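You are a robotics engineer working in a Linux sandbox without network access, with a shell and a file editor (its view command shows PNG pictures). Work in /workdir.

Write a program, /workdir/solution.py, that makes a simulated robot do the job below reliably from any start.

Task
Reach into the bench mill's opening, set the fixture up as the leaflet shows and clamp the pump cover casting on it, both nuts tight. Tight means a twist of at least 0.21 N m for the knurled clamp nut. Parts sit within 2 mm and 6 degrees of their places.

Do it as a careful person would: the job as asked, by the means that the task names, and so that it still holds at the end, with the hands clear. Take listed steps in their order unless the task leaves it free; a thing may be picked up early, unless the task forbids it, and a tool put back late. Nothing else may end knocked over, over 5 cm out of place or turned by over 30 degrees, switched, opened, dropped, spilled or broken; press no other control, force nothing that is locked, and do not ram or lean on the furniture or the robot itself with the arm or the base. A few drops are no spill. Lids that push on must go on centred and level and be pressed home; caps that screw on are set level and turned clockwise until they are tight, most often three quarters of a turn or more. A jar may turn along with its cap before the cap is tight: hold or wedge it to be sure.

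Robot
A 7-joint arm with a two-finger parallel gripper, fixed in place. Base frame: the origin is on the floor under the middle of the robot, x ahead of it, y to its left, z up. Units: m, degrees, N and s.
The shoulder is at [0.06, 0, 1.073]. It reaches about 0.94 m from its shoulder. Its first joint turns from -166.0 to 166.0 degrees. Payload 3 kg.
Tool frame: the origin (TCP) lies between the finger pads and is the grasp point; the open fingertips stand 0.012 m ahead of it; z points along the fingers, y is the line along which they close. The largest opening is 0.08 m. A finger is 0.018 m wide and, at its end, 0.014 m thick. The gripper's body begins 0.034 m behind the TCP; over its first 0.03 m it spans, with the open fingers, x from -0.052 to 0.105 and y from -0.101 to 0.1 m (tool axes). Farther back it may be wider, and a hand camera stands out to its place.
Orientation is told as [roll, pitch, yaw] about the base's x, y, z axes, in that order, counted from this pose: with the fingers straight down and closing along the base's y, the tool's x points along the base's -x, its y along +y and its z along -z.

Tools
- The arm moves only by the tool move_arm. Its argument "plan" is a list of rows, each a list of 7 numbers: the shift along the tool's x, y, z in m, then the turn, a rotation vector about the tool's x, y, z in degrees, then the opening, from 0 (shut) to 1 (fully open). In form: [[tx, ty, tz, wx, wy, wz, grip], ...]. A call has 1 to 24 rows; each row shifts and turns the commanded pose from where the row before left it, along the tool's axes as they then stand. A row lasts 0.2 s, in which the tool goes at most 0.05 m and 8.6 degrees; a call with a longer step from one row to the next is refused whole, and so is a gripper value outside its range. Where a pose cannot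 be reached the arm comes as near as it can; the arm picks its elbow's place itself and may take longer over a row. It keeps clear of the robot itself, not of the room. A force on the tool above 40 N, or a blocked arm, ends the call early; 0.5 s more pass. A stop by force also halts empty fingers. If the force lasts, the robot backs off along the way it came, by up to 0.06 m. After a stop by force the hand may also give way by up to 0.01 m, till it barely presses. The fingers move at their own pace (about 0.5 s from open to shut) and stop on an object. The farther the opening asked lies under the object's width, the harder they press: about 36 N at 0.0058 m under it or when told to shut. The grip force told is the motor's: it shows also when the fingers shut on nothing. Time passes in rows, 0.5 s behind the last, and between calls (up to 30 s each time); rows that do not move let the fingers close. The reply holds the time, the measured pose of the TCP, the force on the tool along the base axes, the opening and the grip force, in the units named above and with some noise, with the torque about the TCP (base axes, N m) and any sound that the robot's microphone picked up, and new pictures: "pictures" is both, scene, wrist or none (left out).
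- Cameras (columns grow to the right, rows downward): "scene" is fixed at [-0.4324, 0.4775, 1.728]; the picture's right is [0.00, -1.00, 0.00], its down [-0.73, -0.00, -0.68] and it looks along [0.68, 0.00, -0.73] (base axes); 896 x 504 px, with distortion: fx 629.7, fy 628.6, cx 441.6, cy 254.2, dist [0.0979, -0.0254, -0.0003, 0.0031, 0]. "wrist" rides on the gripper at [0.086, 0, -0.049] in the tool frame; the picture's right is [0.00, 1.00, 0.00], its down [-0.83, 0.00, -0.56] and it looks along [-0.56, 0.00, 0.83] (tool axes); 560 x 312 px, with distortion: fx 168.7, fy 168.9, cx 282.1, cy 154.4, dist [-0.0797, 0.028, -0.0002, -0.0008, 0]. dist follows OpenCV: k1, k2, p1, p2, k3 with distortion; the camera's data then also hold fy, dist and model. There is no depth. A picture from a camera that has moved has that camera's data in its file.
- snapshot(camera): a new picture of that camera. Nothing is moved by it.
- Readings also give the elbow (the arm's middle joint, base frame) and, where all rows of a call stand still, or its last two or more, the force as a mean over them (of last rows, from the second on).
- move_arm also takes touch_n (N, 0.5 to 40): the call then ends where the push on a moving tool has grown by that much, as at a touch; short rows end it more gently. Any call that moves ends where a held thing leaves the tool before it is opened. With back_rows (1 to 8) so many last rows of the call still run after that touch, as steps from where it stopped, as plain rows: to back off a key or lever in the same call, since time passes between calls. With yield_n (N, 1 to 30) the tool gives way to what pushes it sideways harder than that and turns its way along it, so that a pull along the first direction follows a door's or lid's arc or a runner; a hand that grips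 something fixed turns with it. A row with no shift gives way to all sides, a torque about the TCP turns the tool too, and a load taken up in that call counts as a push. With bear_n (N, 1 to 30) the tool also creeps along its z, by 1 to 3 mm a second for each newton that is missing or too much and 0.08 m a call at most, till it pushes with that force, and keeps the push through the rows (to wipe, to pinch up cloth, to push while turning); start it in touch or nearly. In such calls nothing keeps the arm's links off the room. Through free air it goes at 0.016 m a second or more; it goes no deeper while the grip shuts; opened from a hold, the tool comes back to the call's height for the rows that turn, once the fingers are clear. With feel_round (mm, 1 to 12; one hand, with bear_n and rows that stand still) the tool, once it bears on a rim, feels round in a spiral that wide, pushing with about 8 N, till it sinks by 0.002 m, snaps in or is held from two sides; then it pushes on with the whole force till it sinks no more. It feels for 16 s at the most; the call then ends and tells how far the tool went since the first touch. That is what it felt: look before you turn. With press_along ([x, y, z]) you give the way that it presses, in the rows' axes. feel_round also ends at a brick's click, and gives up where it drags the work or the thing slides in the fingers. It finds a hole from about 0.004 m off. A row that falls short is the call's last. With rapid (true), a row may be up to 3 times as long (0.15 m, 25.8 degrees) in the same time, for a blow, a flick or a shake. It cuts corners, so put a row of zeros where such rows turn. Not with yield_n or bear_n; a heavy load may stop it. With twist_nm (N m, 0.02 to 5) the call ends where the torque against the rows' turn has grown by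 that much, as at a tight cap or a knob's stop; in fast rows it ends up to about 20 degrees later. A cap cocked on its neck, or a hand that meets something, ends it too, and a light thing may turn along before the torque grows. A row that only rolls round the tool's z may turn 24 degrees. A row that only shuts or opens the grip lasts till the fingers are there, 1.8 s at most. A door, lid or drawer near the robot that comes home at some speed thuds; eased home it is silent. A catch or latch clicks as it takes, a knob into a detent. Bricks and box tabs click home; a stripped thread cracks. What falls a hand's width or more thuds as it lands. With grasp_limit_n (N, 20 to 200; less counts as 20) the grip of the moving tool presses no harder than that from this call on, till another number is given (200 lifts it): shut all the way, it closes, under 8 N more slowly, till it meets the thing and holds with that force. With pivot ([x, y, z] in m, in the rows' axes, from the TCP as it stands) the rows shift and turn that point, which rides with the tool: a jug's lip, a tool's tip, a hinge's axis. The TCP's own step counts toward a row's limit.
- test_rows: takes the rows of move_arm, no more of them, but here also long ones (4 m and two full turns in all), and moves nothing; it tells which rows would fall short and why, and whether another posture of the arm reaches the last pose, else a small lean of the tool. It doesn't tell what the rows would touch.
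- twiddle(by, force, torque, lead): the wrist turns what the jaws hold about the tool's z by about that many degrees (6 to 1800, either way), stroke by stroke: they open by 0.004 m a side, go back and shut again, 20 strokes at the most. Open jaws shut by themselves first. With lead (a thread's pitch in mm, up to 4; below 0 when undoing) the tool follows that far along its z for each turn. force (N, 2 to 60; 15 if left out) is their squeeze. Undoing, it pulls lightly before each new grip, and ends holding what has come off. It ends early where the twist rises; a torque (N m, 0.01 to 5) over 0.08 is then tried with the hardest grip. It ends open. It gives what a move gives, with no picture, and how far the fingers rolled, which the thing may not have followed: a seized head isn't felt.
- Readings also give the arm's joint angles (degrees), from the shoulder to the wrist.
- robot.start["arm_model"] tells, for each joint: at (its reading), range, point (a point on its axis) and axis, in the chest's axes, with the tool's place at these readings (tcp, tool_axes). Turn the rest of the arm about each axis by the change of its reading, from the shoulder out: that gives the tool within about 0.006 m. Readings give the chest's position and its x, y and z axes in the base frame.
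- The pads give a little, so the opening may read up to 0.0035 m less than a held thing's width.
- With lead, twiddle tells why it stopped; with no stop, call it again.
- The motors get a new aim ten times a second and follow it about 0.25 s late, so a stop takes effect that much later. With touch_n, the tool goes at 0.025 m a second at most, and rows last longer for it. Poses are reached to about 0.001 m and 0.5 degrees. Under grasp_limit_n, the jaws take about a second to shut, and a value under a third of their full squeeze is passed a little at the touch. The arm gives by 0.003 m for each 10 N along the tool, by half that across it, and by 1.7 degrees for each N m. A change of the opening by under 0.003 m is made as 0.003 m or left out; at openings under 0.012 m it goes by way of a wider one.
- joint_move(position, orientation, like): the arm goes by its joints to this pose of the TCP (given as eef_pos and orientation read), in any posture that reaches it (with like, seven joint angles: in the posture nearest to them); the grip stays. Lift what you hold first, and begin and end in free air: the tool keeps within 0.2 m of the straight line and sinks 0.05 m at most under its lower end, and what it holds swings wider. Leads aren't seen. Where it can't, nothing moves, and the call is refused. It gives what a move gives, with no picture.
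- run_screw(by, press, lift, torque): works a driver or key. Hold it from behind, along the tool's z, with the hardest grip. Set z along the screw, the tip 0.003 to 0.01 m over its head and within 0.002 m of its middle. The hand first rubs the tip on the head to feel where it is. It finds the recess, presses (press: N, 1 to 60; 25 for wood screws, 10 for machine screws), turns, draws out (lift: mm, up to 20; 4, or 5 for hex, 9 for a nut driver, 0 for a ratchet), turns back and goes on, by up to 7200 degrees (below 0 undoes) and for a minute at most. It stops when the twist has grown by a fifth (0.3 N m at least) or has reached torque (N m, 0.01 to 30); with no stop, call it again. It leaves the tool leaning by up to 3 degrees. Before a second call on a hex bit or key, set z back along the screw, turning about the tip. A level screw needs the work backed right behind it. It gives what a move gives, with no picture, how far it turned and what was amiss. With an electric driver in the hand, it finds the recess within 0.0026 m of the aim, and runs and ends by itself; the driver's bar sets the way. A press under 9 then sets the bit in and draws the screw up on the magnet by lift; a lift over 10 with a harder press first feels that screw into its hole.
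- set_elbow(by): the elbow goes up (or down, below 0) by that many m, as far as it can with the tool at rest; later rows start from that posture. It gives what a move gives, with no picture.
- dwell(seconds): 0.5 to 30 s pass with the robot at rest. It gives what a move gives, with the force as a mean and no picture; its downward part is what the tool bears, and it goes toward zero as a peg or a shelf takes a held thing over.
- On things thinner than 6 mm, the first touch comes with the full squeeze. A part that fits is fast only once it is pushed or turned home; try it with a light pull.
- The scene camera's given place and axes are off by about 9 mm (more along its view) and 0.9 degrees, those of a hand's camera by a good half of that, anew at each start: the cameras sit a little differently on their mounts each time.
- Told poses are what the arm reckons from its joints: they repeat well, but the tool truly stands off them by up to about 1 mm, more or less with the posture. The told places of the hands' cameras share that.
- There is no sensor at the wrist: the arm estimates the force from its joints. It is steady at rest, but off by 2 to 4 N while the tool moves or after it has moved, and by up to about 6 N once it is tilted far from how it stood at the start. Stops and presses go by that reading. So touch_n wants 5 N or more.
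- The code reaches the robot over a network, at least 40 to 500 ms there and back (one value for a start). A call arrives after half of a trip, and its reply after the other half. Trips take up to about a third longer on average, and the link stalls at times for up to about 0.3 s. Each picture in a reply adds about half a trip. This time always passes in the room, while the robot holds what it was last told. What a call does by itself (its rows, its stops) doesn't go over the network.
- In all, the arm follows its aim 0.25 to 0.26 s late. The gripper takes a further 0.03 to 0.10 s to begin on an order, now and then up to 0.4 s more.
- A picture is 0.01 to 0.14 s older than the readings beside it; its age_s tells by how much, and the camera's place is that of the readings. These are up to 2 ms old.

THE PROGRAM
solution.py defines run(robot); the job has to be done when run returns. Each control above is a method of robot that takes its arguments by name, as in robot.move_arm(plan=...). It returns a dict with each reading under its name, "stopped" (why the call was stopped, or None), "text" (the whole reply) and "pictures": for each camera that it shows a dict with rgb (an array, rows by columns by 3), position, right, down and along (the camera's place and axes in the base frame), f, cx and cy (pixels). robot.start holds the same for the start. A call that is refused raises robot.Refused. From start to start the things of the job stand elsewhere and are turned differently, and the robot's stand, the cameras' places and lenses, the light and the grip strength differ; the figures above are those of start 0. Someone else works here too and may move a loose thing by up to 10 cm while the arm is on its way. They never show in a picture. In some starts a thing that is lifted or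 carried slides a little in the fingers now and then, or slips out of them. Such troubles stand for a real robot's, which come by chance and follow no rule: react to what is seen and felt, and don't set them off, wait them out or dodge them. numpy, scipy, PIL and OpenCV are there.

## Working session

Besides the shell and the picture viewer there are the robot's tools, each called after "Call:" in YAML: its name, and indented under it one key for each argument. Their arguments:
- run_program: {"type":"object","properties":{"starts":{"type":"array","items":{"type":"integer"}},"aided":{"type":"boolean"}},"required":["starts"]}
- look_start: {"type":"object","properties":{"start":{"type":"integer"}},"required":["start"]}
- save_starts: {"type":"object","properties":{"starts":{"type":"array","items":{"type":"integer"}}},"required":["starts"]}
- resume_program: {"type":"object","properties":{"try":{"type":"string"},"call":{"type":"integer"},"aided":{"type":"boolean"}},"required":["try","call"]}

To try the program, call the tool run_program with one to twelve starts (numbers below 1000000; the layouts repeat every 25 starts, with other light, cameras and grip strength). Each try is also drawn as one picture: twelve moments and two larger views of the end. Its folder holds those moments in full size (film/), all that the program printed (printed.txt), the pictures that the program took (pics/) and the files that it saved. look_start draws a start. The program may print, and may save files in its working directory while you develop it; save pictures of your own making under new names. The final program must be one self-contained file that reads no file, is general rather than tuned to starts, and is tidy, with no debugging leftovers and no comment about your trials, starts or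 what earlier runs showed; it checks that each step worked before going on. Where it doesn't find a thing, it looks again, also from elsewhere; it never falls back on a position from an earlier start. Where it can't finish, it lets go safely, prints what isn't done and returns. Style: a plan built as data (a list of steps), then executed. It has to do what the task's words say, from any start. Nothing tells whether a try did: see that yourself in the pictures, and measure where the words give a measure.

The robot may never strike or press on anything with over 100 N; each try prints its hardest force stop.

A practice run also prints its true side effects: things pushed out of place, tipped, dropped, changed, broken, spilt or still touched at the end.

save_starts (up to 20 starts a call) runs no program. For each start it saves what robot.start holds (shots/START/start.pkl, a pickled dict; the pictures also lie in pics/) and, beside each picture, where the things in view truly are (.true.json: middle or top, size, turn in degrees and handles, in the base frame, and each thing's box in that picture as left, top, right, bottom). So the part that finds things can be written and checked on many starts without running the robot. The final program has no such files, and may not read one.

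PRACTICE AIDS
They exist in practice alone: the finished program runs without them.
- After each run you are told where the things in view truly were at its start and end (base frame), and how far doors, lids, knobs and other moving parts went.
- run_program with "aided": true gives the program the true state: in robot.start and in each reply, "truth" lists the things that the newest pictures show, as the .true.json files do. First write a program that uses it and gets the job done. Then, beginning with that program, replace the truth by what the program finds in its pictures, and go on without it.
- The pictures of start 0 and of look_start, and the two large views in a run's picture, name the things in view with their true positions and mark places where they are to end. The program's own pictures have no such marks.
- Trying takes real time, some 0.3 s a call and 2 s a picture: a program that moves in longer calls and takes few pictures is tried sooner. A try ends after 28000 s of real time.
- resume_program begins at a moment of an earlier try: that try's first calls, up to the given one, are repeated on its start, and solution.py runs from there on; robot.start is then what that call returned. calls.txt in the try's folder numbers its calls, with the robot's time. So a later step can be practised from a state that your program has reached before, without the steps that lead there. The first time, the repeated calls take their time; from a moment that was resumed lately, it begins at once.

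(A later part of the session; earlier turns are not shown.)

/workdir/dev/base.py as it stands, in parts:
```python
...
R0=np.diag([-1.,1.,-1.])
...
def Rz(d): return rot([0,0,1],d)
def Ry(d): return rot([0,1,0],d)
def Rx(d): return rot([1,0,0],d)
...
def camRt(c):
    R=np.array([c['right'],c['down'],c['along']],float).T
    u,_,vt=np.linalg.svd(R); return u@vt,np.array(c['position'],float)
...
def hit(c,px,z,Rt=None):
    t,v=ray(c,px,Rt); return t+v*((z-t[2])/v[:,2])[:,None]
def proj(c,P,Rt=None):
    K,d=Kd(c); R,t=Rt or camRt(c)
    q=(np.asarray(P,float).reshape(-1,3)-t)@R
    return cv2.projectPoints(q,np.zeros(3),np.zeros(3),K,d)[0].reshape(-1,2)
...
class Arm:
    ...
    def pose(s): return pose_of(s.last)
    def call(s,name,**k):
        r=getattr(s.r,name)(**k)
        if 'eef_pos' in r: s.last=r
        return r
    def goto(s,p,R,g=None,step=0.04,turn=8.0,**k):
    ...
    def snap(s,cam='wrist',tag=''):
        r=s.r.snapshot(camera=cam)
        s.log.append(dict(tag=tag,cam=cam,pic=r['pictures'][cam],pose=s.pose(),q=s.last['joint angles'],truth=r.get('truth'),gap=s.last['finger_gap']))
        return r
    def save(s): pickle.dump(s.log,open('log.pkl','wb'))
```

View /workdir/v/a.png

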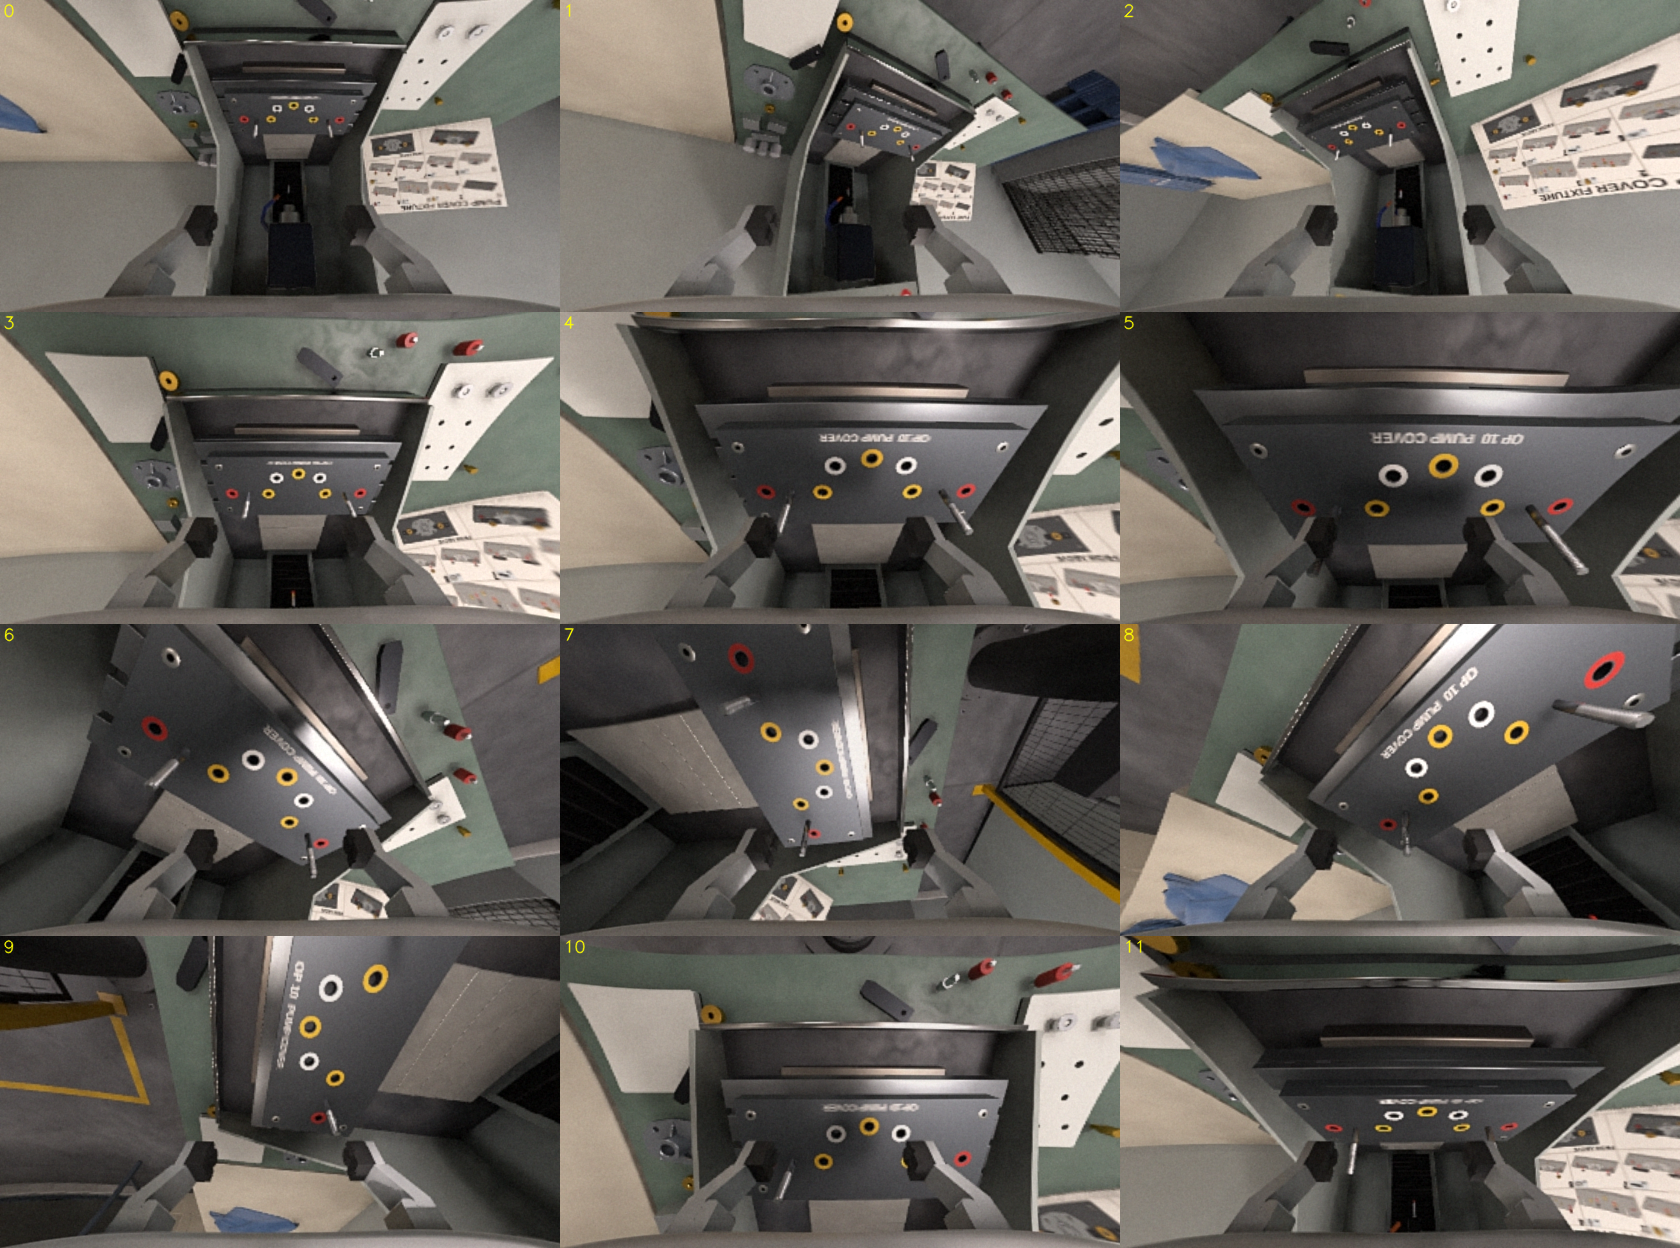

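View /workdir/v/b.png

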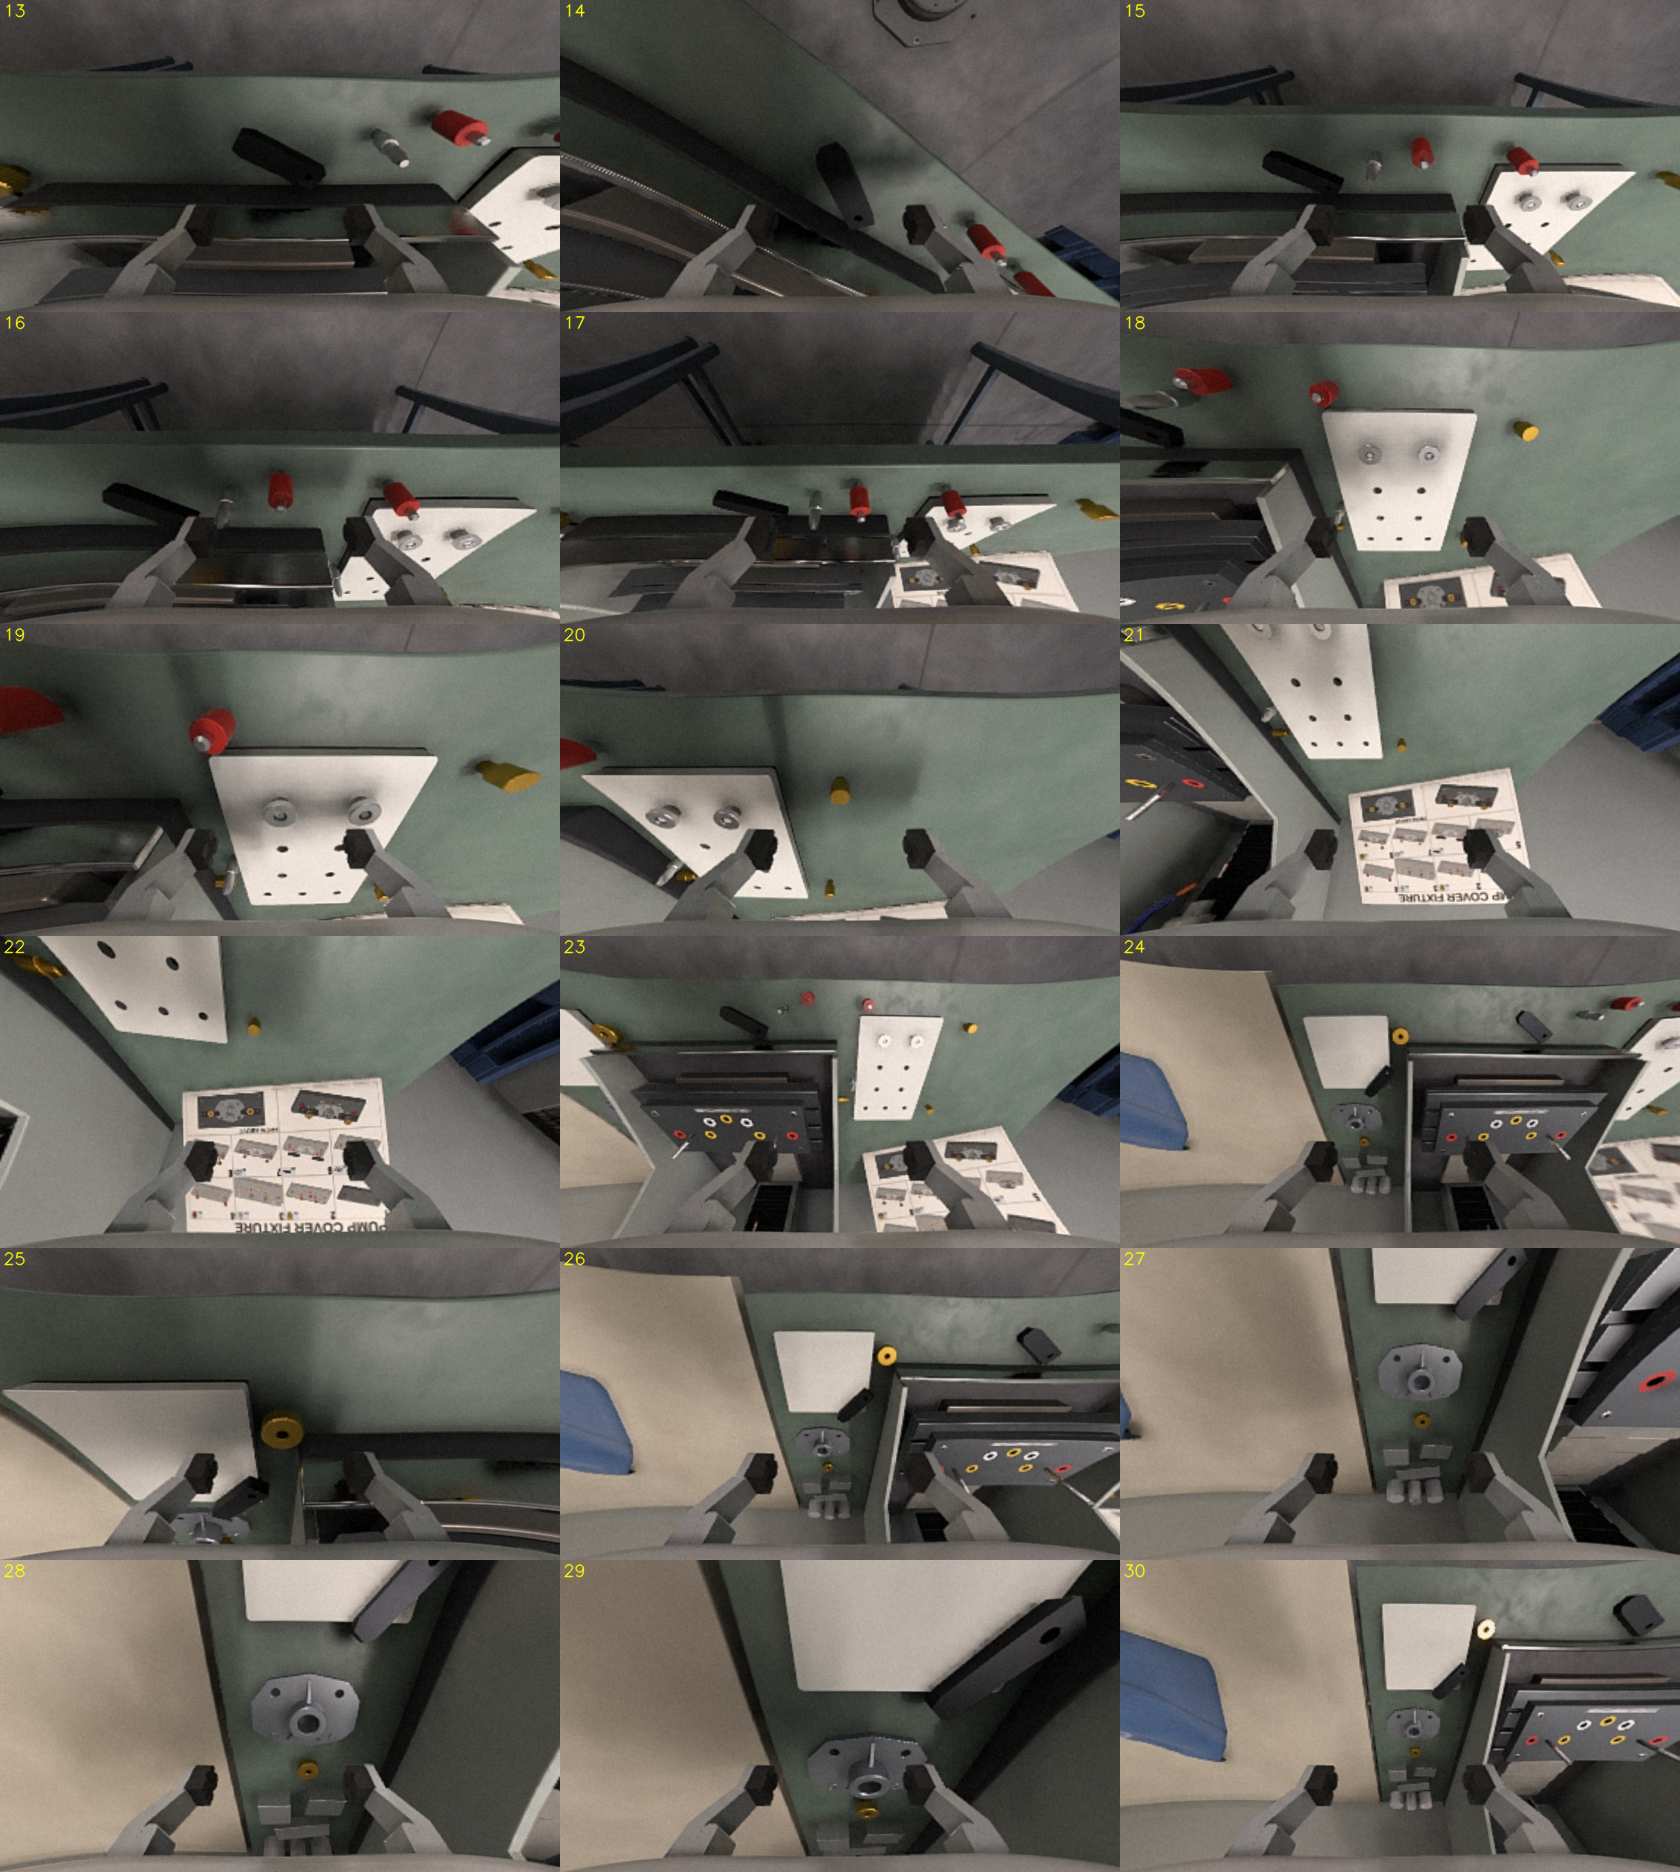

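View /workdir/runs/004_start7/film.png

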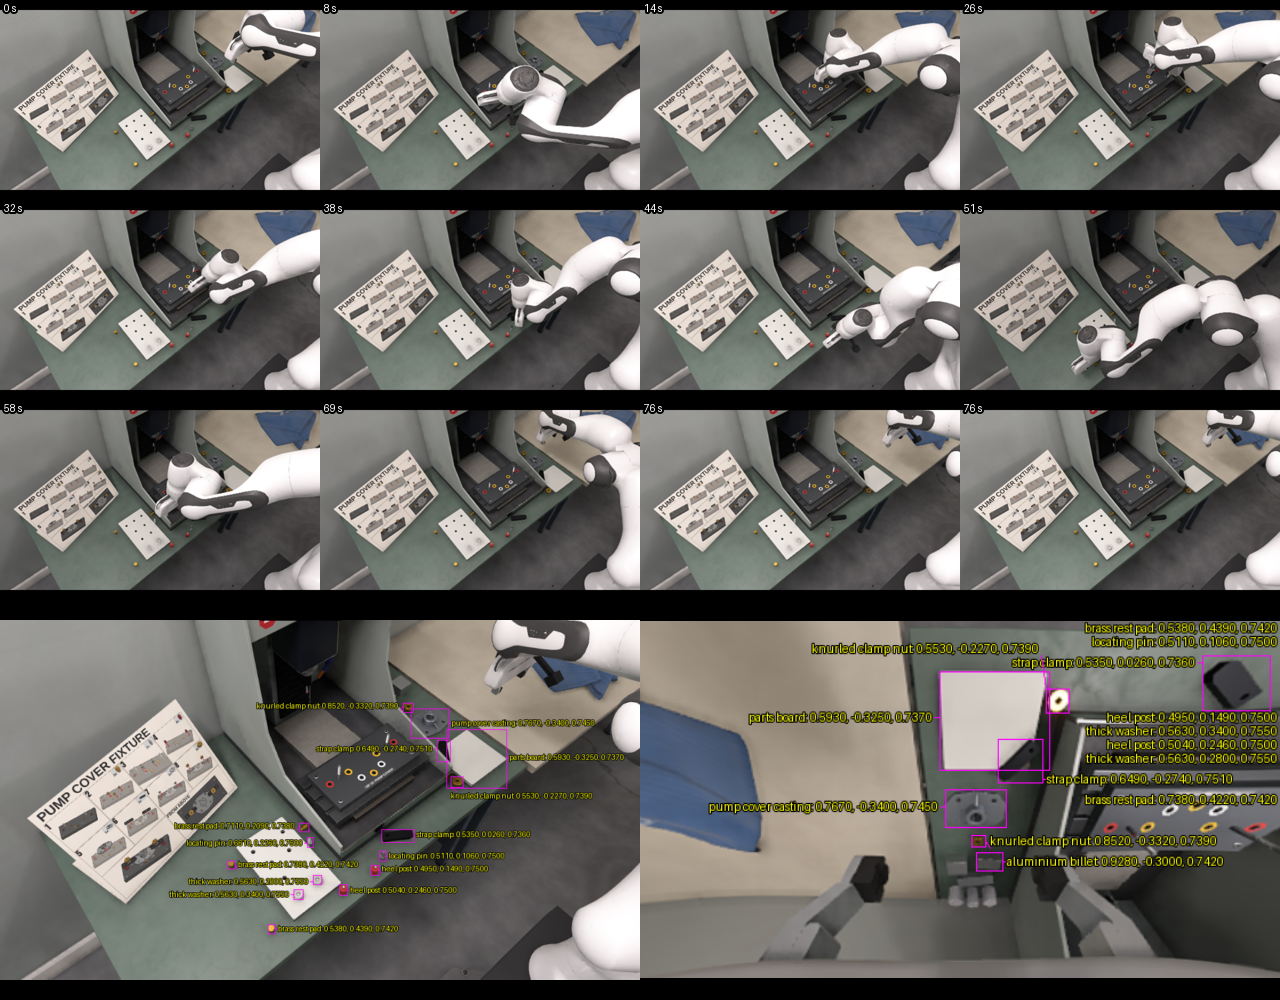

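```bash
cd /workdir/dev; cat > ba0.py <<'E'
from base import *
from scipy.optimize import least_squares
from scipy import ndimage as ndi
L=pickle.load(open('../runs/004_start7/log.pkl','rb'))
# initial ring guesses from view 4
c=L[4]['pic']
px=[(311.5,146),(275.5,153.5),(346,153.5),(262.5,180),(351.5,179.5),(206,180),(406,179)]
P=hit(c,px,0.81); print(P.round(4))
def rect(c,ctr,half,res,Rt=None):
    g=np.arange(-half,half+res/2,res); X,Y=np.meshgrid(g,g,indexing='ij')
    u=proj(c,np.c_[X.ravel()+ctr[0],Y.ravel()+ctr[1],np.full(X.size,ctr[2])],Rt).reshape(*X.shape,2).astype(np.float32)
    return cv2.remap(c['rgb'].astype(np.float32),u[...,0],u[...,1],cv2.INTER_CUBIC,borderMode=cv2.BORDER_REPLICATE),X,Y
def find(c,p,Rt,search):
    im,X,Y=rect(c,p,0.016+search,0.00025,Rt); v=im.max(2)
    g=np.arange(-0.013,0.01301,0.00025); r=np.hypot(*np.meshgrid(g,g))
    T=cv2.GaussianBlur(((r>0.005)&(r<0.0095)).astype(np.float32),(0,0),2)
    m=cv2.matchTemplate(v,T,cv2.TM_CCOEFF_NORMED); i,j=np.unravel_index(m.argmax(),m.shape); o=len(g)//2
    return np.array([p[0]+X[i+o,j+o],p[1]+Y[i+o,j+o],p[2]]),m.max()
def camof(l,x):
    R,t=camRt(l['pic']); p,Rt=l['pose']
    return Rt@Rot.from_rotvec(x[3:6]).as_matrix()@Rt.T@R, t+Rt@x[:3]
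x=np.r_[np.zeros(6),P.ravel()]
for it,search in enumerate([0.008,0.008,0.003,0.002]):
    obs=[]
    for k in ([3,4,5,10] if it==0 else range(3,12)):
        l=L[k];Rt=camof(l,x)
        for j,p in enumerate(x[6:].reshape(-1,3)):
            q,s=find(l['pic'],p,Rt,search)
            if s>0.7: obs.append((k,j,proj(l['pic'],q,Rt)[0]))
    def res(x):
        P=x[6:].reshape(-1,3)
        return np.r_[np.concatenate([proj(L[k]['pic'],P[j],camof(L[k],x))[0]-u for k,j,u in obs]),x[:3]*50,x[3:6]*30]
    s=least_squares(res,x,loss='soft_l1',f_scale=0.3); x=s.x
    print(len(obs),np.median(abs(s.fun)),x[:3].round(4),np.degrees(x[3:6]).round(2))
P=x[6:].reshape(-1,3);print(P.round(4))
r=s.fun[:-6].reshape(-1,2)
for k in range(3,12): print(k,np.mean([r[i] for i,o in enumerate(obs) if o[0]==k],0).round(2),np.std([r[i] for i,o in enumerate(obs) if o[0]==k],0).round(2))
pickle.dump(x,open('he7.pkl','wb'))
for k in [4,5]:
    l=L[k]; R,t=camRt(l['pic']); p,Rt=l['pose']; print((Rt.T@(t-p)).round(5),(Rt.T@R).round(4).tolist())
ims=[rect(L[k]['pic'],[0.735,-0.04,P[:,2].mean()],0.17,0.0004,camof(L[k],x))[0][200:650][::-1,::-1] for k in (5,10)]
cv2.imwrite('../v/a.png',np.vstack(ims)[:,:,::-1])
E
python ba0.py
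```

```text
[[ 0.6916 -0.0078  0.81  ]
 [ 0.7015 -0.048   0.81  ]
 [ 0.7017  0.0331  0.81  ]
 [ 0.7424 -0.0659  0.81  ]
 [ 0.7423  0.049   0.81  ]
 [ 0.7429 -0.14    0.81  ]
 [ 0.7427  0.1232  0.81  ]]Traceback (most recent call last):
  File "/workdir/dev/ba0.py", line 33, in <module>
    s=least_squares(res,x,loss='soft_l1',f_scale=0.3); x=s.x
    return func(*args, **kwargs)
    vector_fun = VectorFunction(
        fun_wrapped,
    ...<6 lines>...
        workers=workers
    )
    self._update_fun()
    ~~~~~~~~~~~~~~~~^^
    self.f = self.fun_wrapped(xp_copy(self.x))
             ~~~~~~~~~~~~~~~~^^^^^^^^^^^^^^^^^
    return np.atleast_1d(self.fun(x))
                         ~~~~~~~~^^^
    return self.f(x, *self.args, **self.kwargs)
           ~~~~~~^^^^^^^^^^^^^^^^^^^^^^^^^^^^^^
  File "/workdir/dev/ba0.py", line 32, in res
    return np.r_[np.concatenate([proj(L[k]['pic'],P[j],camof(L[k],x))[0]-u for k,j,u in obs]),x[:3]*50,x[3:6]*30]
                 ~~~~~~~~~~~~~~^^^^^^^^^^^^^^^^^^^^^^^^^^^^^^^^^^^^^^^^^^^^^^^^^^^^^^^^^^^^^^
ValueError: need at least one array to concatenate
```

View /workdir/v/a.png

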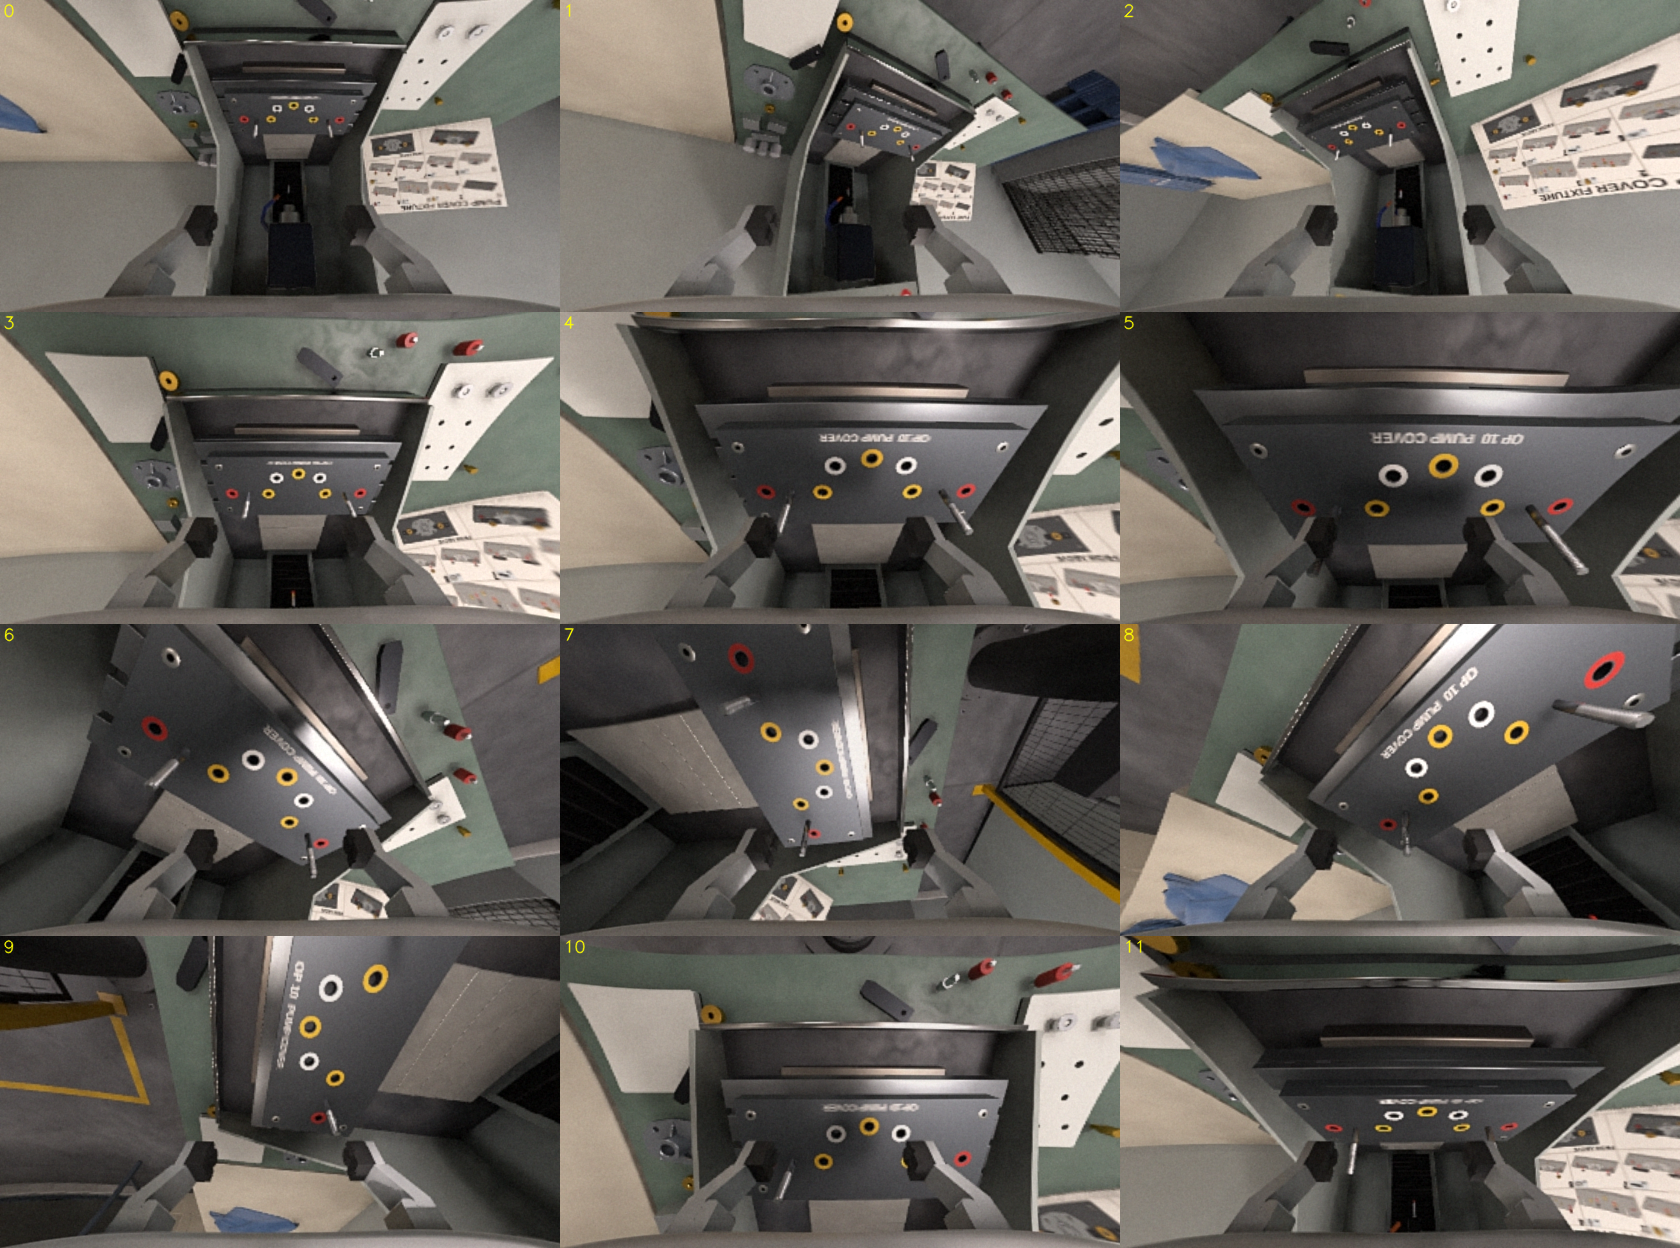

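```bash
cd /workdir/dev; python - <<'E'
import re
s=open('ba0.py').read()
s=s.replace("P=hit(c,px,0.81); print(P.round(4))","""def rr(k,u): t,v=ray(L[k]['pic'],[u]); return t,v[0]
z=tri([rr(4,(311.5,146)),rr(5,(323,153)),rr(6,(287,153)),rr(8,(320,113)),rr(10,(309,190))]);print(z)
P=hit(c,px,z[0][2]); print(P.round(4))""").replace("0.0095","0.009").replace("r>0.005","r>0.0045").replace("s>0.7","s>0.6").replace("[0.735,-0.04,P","[0.725,-0.015,P")
open('ba0.py','w').write(s)
E
python ba0.py
```

```text
(array([ 0.67958147, -0.0112751 ,  0.82939102]), [np.float64(0.00035981066385006033), np.float64(0.0003023238045817164), np.float64(0.0016287982285204576), np.float64(0.00041809573932578684), np.float64(0.001727074372934005)])
[[ 0.6797 -0.0116  0.8294]
 [ 0.6884 -0.0469  0.8294]
 [ 0.6886  0.0243  0.8294]
 [ 0.7243 -0.0626  0.8294]
 [ 0.7242  0.0383  0.8294]
 [ 0.7247 -0.1277  0.8294]
 [ 0.7245  0.1034  0.8294]]
17 0.043417580060079786 [ 0.0034  0.0004 -0.0012] [-0.54 -0.96 -0.43]
31 0.09600220336515974 [ 0.0026  0.0004 -0.0031] [-0.47 -0.95 -0.59]
24 0.07496436357814673 [ 0.0023 -0.     -0.0019] [-0.64 -0.98 -0.43]
27 0.06629341664854849 [ 0.0023  0.     -0.0021] [-0.59 -1.01 -0.5 ]
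[[ 0.6802 -0.0094  0.8328]
 [ 0.6886 -0.0453  0.8331]
 [ 0.6811  0.024   0.8436]
 [ 0.7247 -0.06    0.8332]
 [ 0.7247  0.0418  0.8331]
 [ 0.7254 -0.1255  0.8324]
 [ 0.7247  0.1072  0.8331]]
3 [0.04 0.02] [0.06 0.17]
4 [ 0.05 -0.05] [0.14 0.12]
5 [ 0.33 -0.17] [0. 0.]
6 [-0.16  0.01] [0. 0.]
7 nan nan
8 [-0.17  0.15] [0.18 0.22]
9 [ 0.08 -0.07] [0.05 0.09]
10 [0.03 0.05] [0.01 0.  ]
11 [-0.07  0.04] [0.08 0.04]
[ 0.08664  0.00049 -0.04831] [[-0.0012, -0.827, -0.5623], [1.0, -0.0012, -0.0004], [-0.0003, -0.5623, 0.827]]
[ 0.0863  0.0002 -0.0489] [[-0.0015, -0.8275, -0.5614], [1.0, -0.0016, -0.0004], [-0.0006, -0.5614, 0.8275]]
numpy/_core/fromnumeric.py:3860: RuntimeWarning: Mean of empty slice.
  return _methods._mean(a, axis=axis, dtype=dtype,
numpy/_core/_methods.py:144: RuntimeWarning: invalid value encountered in scalar divide
  ret = ret.dtype.type(ret / rcount)
numpy/_core/_methods.py:222: RuntimeWarning: Degrees of freedom <= 0 for slice
  ret = _var(a, axis=axis, dtype=dtype, out=out, ddof=ddof,
numpy/_core/_methods.py:180: RuntimeWarning: invalid value encountered in divide
  arrmean = um.true_divide(arrmean, div, out=arrmean,
numpy/_core/_methods.py:214: RuntimeWarning: invalid value encountered in scalar divide
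  ret = ret.dtype.type(ret / rcount)
[ WARN:0@4.231] global loadsave.cpp:1063 imwrite_ Unsupported depth image for selected encoder is fallbacked to CV_8U.
```

```bash
cd /workdir/dev; python - <<'E'
s=open('ba0.py').read()
s=s.replace("x=np.r_[np.zeros(6),P.ravel()]","""P=np.array([[.6802,-.0094,.833],[.6886,-.0453,.833],[.6886,.0266,.833],[.7247,-.06,.833],[.7247,.0418,.833],[.7247,-.1255,.833],[.7247,.1072,.833]])
x=np.r_[0.0023,0,-0.002,np.radians([-.6,-1,-.5]),P.ravel()]""").replace("[0.008,0.008,0.003,0.002]","[0.003,0.003,0.002]").replace("[3,4,5,10] if it==0 else ","")
s=s.replace("im,X,Y=rect(c,p,0.016+search,0.00025,Rt); v=im.max(2)","im,X,Y=rect(c,[0,0,p[2]]+np.r_[p[:2],0],0.013+search,0.00025,Rt); v=im.max(2)").replace("r<0.009","r<0.0085").replace("r>0.0045","r>0.004")
open('ba0.py','w').write(s)
E
python ba0.py 2>&1 | grep -v -i warn
```

```text
(array([ 0.67958147, -0.0112751 ,  0.82939102]), [np.float64(0.00035981066385006033), np.float64(0.0003023238045817164), np.float64(0.0016287982285204576), np.float64(0.00041809573932578684), np.float64(0.001727074372934005)])
[[ 0.6797 -0.0116  0.8294]
 [ 0.6884 -0.0469  0.8294]
 [ 0.6886  0.0243  0.8294]
 [ 0.7243 -0.0626  0.8294]
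 [ 0.7242  0.0383  0.8294]
 [ 0.7247 -0.1277  0.8294]
 [ 0.7245  0.1034  0.8294]]
Traceback (most recent call last):
  File "/workdir/dev/ba0.py", line 36, in <module>
    s=least_squares(res,x,loss='soft_l1',f_scale=0.3); x=s.x
  File "/workdir/dev/ba0.py", line 35, in res
    return np.r_[np.concatenate([proj(L[k]['pic'],P[j],camof(L[k],x))[0]-u for k,j,u in obs]),x[:3]*50,x[3:6]*30]
                 ~~~~~~~~~~~~~~^^^^^^^^^^^^^^^^^^^^^^^^^^^^^^^^^^^^^^^^^^^^^^^^^^^^^^^^^^^^^^
ValueError: need at least one array to concatenate
```

```bash
cd /workdir/dev; sed -i 's/r<0.0085/r<0.0102/; s/r>0.004)/r>0.0052)/' ba0.py; python ba0.py 2>&1 | grep -v -i warn | tail -24
```

```text
 [ 0.7242  0.0383  0.8294]
 [ 0.7247 -0.1277  0.8294]
 [ 0.7245  0.1034  0.8294]]
60 0.0917874287665228 [ 0.0021  0.0002 -0.0025] [-0.54 -0.89 -0.44]
60 0.08791581003561078 [ 0.0021  0.0003 -0.0027] [-0.52 -0.88 -0.39]
60 0.09230161647288071 [ 0.002   0.0003 -0.0024] [-0.52 -0.88 -0.43]
[[ 0.6798 -0.0093  0.8331]
 [ 0.6888 -0.0453  0.8331]
 [ 0.6887  0.0267  0.8331]
 [ 0.7246 -0.0603  0.8332]
 [ 0.7246  0.0416  0.8332]
 [ 0.7242 -0.1249  0.8335]
 [ 0.7243  0.1066  0.8334]]
3 [0.12 0.02] [0.06 0.04]
4 [-0.03 -0.05] [0.15 0.08]
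5 [ 0.05 -0.05] [0.12 0.09]
6 [0.1 0. ] [0.09 0.09]
7 [-0.01  0.06] [0.11 0.11]
8 [-0.24  0.12] [0.15 0.17]
9 [ 0.18 -0.15] [0.11 0.12]
10 [-0.11  0.03] [0.08 0.14]
11 [-0.06  0.08] [0.06 0.13]
[ 0.08664  0.00049 -0.04831] [[-0.0012, -0.827, -0.5623], [1.0, -0.0012, -0.0004], [-0.0003, -0.5623, 0.827]]
[ 0.0863  0.0002 -0.0489] [[-0.0015, -0.8275, -0.5614], [1.0, -0.0016, -0.0004], [-0.0006, -0.5614, 0.8275]]
```

View /workdir/v/a.png

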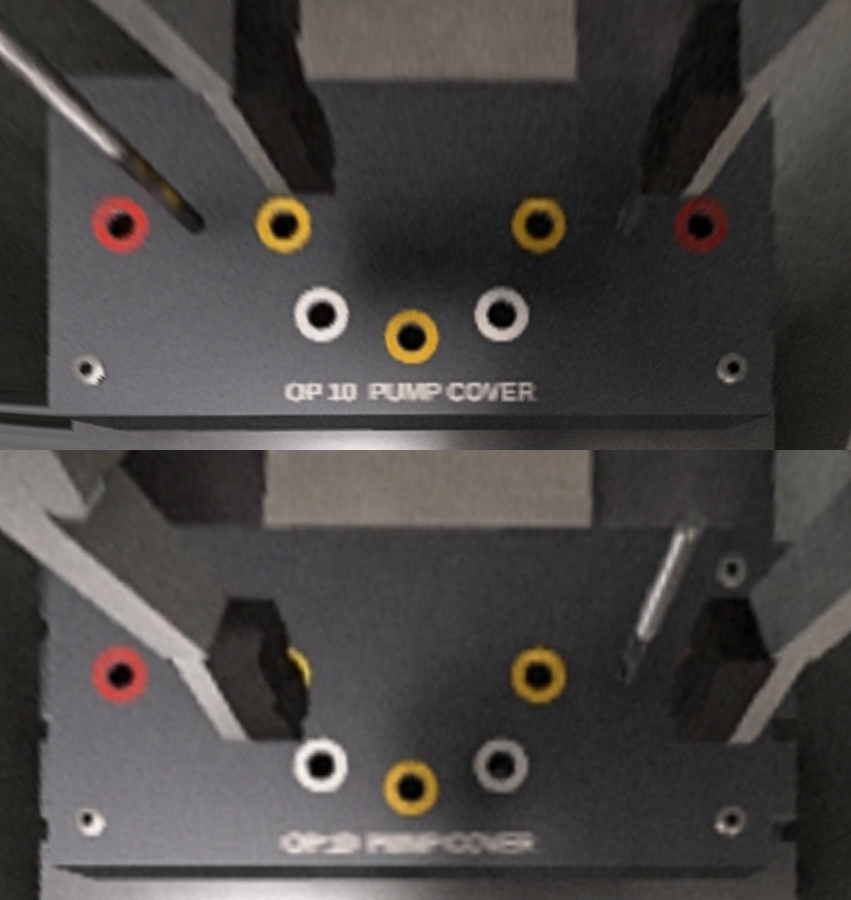

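```bash
cd /workdir/dev; cat > geo0.py <<'E'
from base import *
L=pickle.load(open('../runs/004_start7/log.pkl','rb')); x=pickle.load(open('he7.pkl','rb'))
O=np.array([0.7246,-0.0093,0])
def camof(l):
    R,t=camRt(l['pic']); p,Rt=l['pose']
    return Rt@Rot.from_rotvec(x[3:6]).as_matrix()@Rt.T@R, t+Rt@x[:3]-O
def plane(c,Rt,o,e1,e2,n1,n2,res,grid=0.05):
    A,B=np.meshgrid(np.arange(n1)*res,np.arange(n2)*res)
    P=np.array(o)+A.reshape(-1,1)*e1+B.reshape(-1,1)*e2
    u=proj(c,P,Rt).reshape(n2,n1,2).astype(np.float32)
    q=(P-Rt[1])@Rt[0]; bad=((q[:,2]<0.01)|(np.hypot(q[:,0],q[:,1])>2.2*q[:,2])).reshape(n2,n1); u[bad]=-10
    im=cv2.remap(c['rgb'],u[...,0],u[...,1],cv2.INTER_CUBIC)[:,:,::-1]
    im=(255*(im/255.)**0.7).astype(np.uint8).copy()
    a0=np.dot(o,e1);b0=np.dot(o,e2);s1=np.sum(e1);s2=np.sum(e2)
    for k in range(-60,60):
        i=int(round((k*grid-a0)/res)); j=int(round((k*grid-b0)/res))
        if 0<=i<n1: im[::4,i]=(0,255,255); cv2.putText(im,f'{k*grid*s1:.2f}',(i+1,10),0,0.35,(0,255,255),1)
        if 0<=j<n2: im[j,::4]=(0,255,255); cv2.putText(im,f'{k*grid*s2:.2f}',(0,j-1),0,0.35,(0,255,255),1)
    return im
if __name__=='__main__':
    ex,ey,ez=np.eye(3)
    a=plane(L[23]['pic'],camof(L[23]),[0.35,0.65,0.73],-ey,-ex,650,720,0.001)
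    b=plane(L[30]['pic'],camof(L[30]),[0.35,0.0,0.73],-ey,-ex,600,720,0.001)
    cv2.imwrite('../v/a.png',np.hstack([a,b]))
E
python geo0.py
```

```text
(no output)
```

View /workdir/v/a.png

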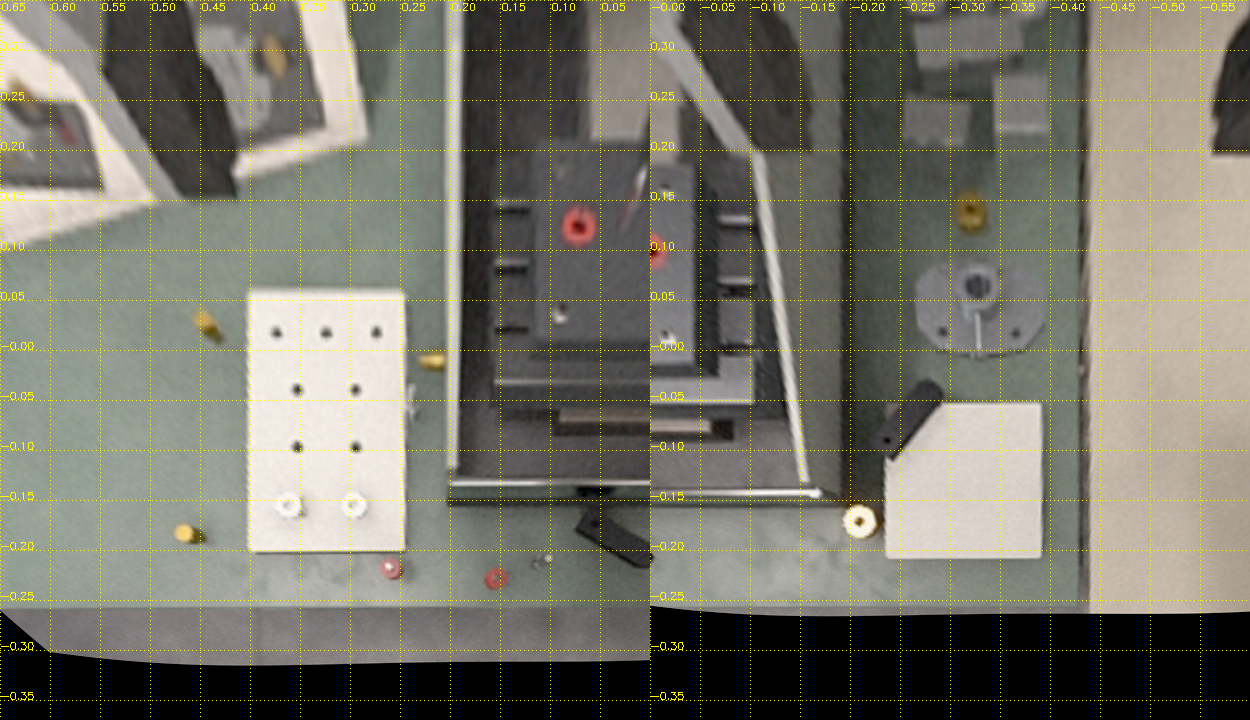

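```bash
cd /workdir/dev; cat > cal.py <<'E'
from base import *
from scipy.optimize import least_squares
PZ=0.833
RINGS=np.array([[-.045,0],[0,.051],[0,-.051],[-.036,.036],[-.036,-.036],[0,.116],[0,-.116]])
def project(c,P,Rt):
    q=(np.asarray(P,float)-Rt[1])@Rt[0]; z=np.maximum(q[...,2],1e-4)
    x=q[...,0]/z;y=q[...,1]/z; r2=np.minimum(x*x+y*y,6.0);k1,k2,p1,p2,_=c['dist']
    f=1+k1*r2+k2*r2*r2
    return np.stack([c['f']*(x*f+2*p1*x*y+p2*(r2+2*x*x))+c['cx'],c['fy']*(y*f+p1*(r2+2*y*y)+2*p2*x*y)+c['cy']],-1)
def camof(c,x):
    R,t=camRt(c); return R@Rot.from_rotvec(x[3:6]).as_matrix(), t+R@x[:3]
def rings_at(s): return np.c_[RINGS,np.zeros(7)]@Rz(np.degrees(s[3])).T+s[:3]
def sample(c,P,Rt):
    u=project(c,P,Rt).astype(np.float32); return cv2.remap(c['rgb'].astype(np.float32),u[...,0],u[...,1],cv2.INTER_CUBIC)
def ring(c,p,Rt,search,res=0.00025):
    n=int(0.015/res);m=n+int(search/res); g=np.arange(-m,m+1)*res;X,Y=np.meshgrid(g,g,indexing='ij')
    v=sample(c,np.stack([X,Y,0*X],-1)+p,Rt)[...,0]
    r=np.hypot(X,Y)[m-n:m+n+1,m-n:m+n+1]
    T=cv2.GaussianBlur(((r>0.0053)&(r<0.011)).astype(np.float32),(0,0),2)
    s=cv2.matchTemplate(np.ascontiguousarray(v),T,cv2.TM_CCOEFF_NORMED); i,j=np.unravel_index(s.argmax(),s.shape)
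    if min(i,j)<1 or max(i,j)>=len(s)-1: return p,0
    di=(s[i-1,j]-s[i+1,j])/(2*(s[i-1,j]+s[i+1,j]-2*s[i,j]));dj=(s[i,j-1]-s[i,j+1])/(2*(s[i,j-1]+s[i,j+1]-2*s[i,j]))
    return p+np.array([i+di-(m-n),j+dj-(m-n),0])*res,s.max()
def calibrate(pics,s0,verbose=False):
    x=np.r_[np.zeros(6),s0]
    for search in [0.014,0.005,0.002]:
        obs=[]
        for c in pics:
            Rt=camof(c,x)
            for j,p in enumerate(rings_at(x[6:])):
                q,s=ring(c,p,Rt,search)
                if s>0.8: obs.append((c,j,project(c,q,Rt)))
        def res(x):
            P=rings_at(x[6:]); C={id(c):camof(c,x) for c in pics}
            return np.r_[np.concatenate([project(c,P[j],C[id(c)])-u for c,j,u in obs]),x[:3]*30,x[3:6]*15]
        s=least_squares(res,x,loss='soft_l1',f_scale=0.3,x_scale=0.01); x=s.x
        if verbose: print(len(obs),np.median(abs(s.fun)).round(3),x[:3].round(4),np.degrees(x[3:6]).round(2),x[6:9].round(4),np.degrees(x[9]).round(2))
    return x
E
python - <<'E'
s=open('base.py').read()
s=s.replace("""        r=s.r.snapshot(camera=cam)
""","""        r=s.call('snapshot',camera=cam)
""")
open('base.py','w').write(s)
E
cd ..; cat > solution.py <<'E'
import sys,os
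sys.path.insert(0,'/workdir/dev')
from cal import *
def run(robot):
    a=Arm(robot)
    O=np.array([0.525,-0.36,0])
    def view(p,yaw,tilt=0,tag='',g=None,snap=True,roll=0):
        R=Rz(yaw)@Ry(tilt)@Rx(roll)@R0; p=O+p
        r=a.goto(p,R,g)
        pp,RR=a.pose()
        if np.linalg.norm(pp-p)>0.003: print(tag,np.round((pp-p)*1000,1),r['joint angles'])
        if snap: return a.snap(tag=tag)
    for p,y in [([-0.08,0,0.98],0),([-0.03,0,0.92],0),([-0.03,0.02,0.93],50),([-0.03,-0.02,0.93],-50)]: r=view(p,y,tag='plate')
    print(list(r.keys())); print(r['text'])
    x=calibrate([l['pic'] for l in a.log],[0.525,-0.36,0.833,0],True)
    view([-0.02,0.02,0.92],70,-25,'wall')
    view([-0.02,-0.02,0.92],-70,-25,'wall')
    view([-0.1,0,1.1],0,-50,'hood')
    view([-0.1,0,1.3],0,-55,'hood')
    view([-0.1,0.25,1.25],-35,-50,'hood')
    view([-0.05,0.33,1.05],-70,-40,'wall')
    view([-0.1,0.33,0.88],-80,-25,'wall')
    view([-0.1,0.4,1.0],15,-10,'x',snap=False)
    view([0.13,0.37,0.86],16,-5,'leaflet')
    view([0.09,0.52,0.86],16,-5,'leaflet')
    view([0.14,0.50,0.94],16,-10,'leaflet')
    view([0.17,0.40,0.94],16,-10,'leaflet')
    view([-0.05,0.45,1.1],30,-40,'leaflet')
    # the gripper before the scene camera
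    c=robot.start['pictures']['scene']; Rc,tc=camRt(c)
    p=tc+Rc[:,2]*0.42
    z=-Rc[:,0]*1.0
    for k,xa in enumerate([Rc[:,1],Rc[:,2],-Rc[:,1],-Rc[:,2]]):
        R=np.c_[xa,np.cross(z,xa),z]
        e=Rot.from_matrix(R@R0).as_euler('xyz',degrees=True)
        try:
            a.call('joint_move',position=list(map(float,p+z*0.08)),orientation=list(map(float,e)))
            a.snap('scene','hand')
        except robot.Refused as ex: print('refused',k,ex)
    print(a.last['text'])
    a.save()
E
```

```text
(no output)
```

Call:
run_program:
  starts: [4]

```text
start 4: the program ran to its end; ended at 71 s after 41 calls; force stops 0; side effects: none; picture: runs/005_start4/film.png
truly, at the start (base frame, m): brass rest pad middle [0.529, -0.138, 0.742], turned -38.0 degrees; brass rest pad middle [0.298, 0.015, 0.742], turned 84.0 degrees; brass rest pad middle [0.307, -0.087, 0.742], turned -170.0 degrees; locating pin middle [0.474, 0.092, 0.75], turned -26.0 degrees; heel post middle [0.326, -0.377, 0.75], turned 10.0 degrees; strap clamp middle [0.408, -0.7, 0.751], turned -155.0 degrees; thick washer middle [0.363, -0.01, 0.755], turned 0.0 degrees; locating pin middle [0.526, 0.057, 0.75], turned 174.0 degrees; heel post middle [0.407, 0.094, 0.75], turned -19.0 degrees; strap clamp middle [0.44, -0.609, 0.751], turned -17.0 degrees; thick washer middle [0.363, -0.07, 0.755], turned 0.0 degrees; pump cover casting middle [0.603, -0.654, 0.745], turned -63.0 degrees; knurled clamp nut middle [0.29, -0.738, 0.739], turned -1.0 degrees; knurled clamp nut middle [0.284, -0.423, 0.739], turned -2.0 degrees
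truly, at the end (base frame, m): brass rest pad middle [0.298, 0.015, 0.742], turned 84.0 degrees; locating pin middle [0.474, 0.092, 0.75], turned -26.0 degrees; pump cover casting middle [0.603, -0.654, 0.745], turned -63.0 degrees
['stopped', 'text', 'taken', 'pictures']
taken
27 0.087 [ 0.001  -0.0001 -0.0029] [-0.39  0.7  -0.26] [ 0.5244 -0.3601  0.8289] 0.09
27 0.071 [ 0.001  -0.0001 -0.003 ] [-0.39  0.7  -0.25] [ 0.5244 -0.3601  0.8289] 0.08
27 0.071 [ 0.001  -0.0001 -0.003 ] [-0.39  0.7  -0.25] [ 0.5244 -0.3601  0.8289] 0.08
time: 70.4
eef_pos: [0.3389, 0.2124, 1.3753]
orientation: [90.2, 54.7, -55.0]
force: [1.4, -2.6, 0.4]
moment: [-0.1, 0.29, 0.3]
finger_gap: 0.0801
gripper_force: 0.0
joint angles: [31.7, -58.0, -5.5, 140.8, -140.9, -9.6, -78.7]
elbow: [-0.1269, -0.1251, 1.31]
chest position: [-0.0001, -0.0001, 1.073]
chest axes: [[1.0, 0.0, 0.0], [0.0, 1.0, 0.0], [0.0, 0.0, 1.0]]
```

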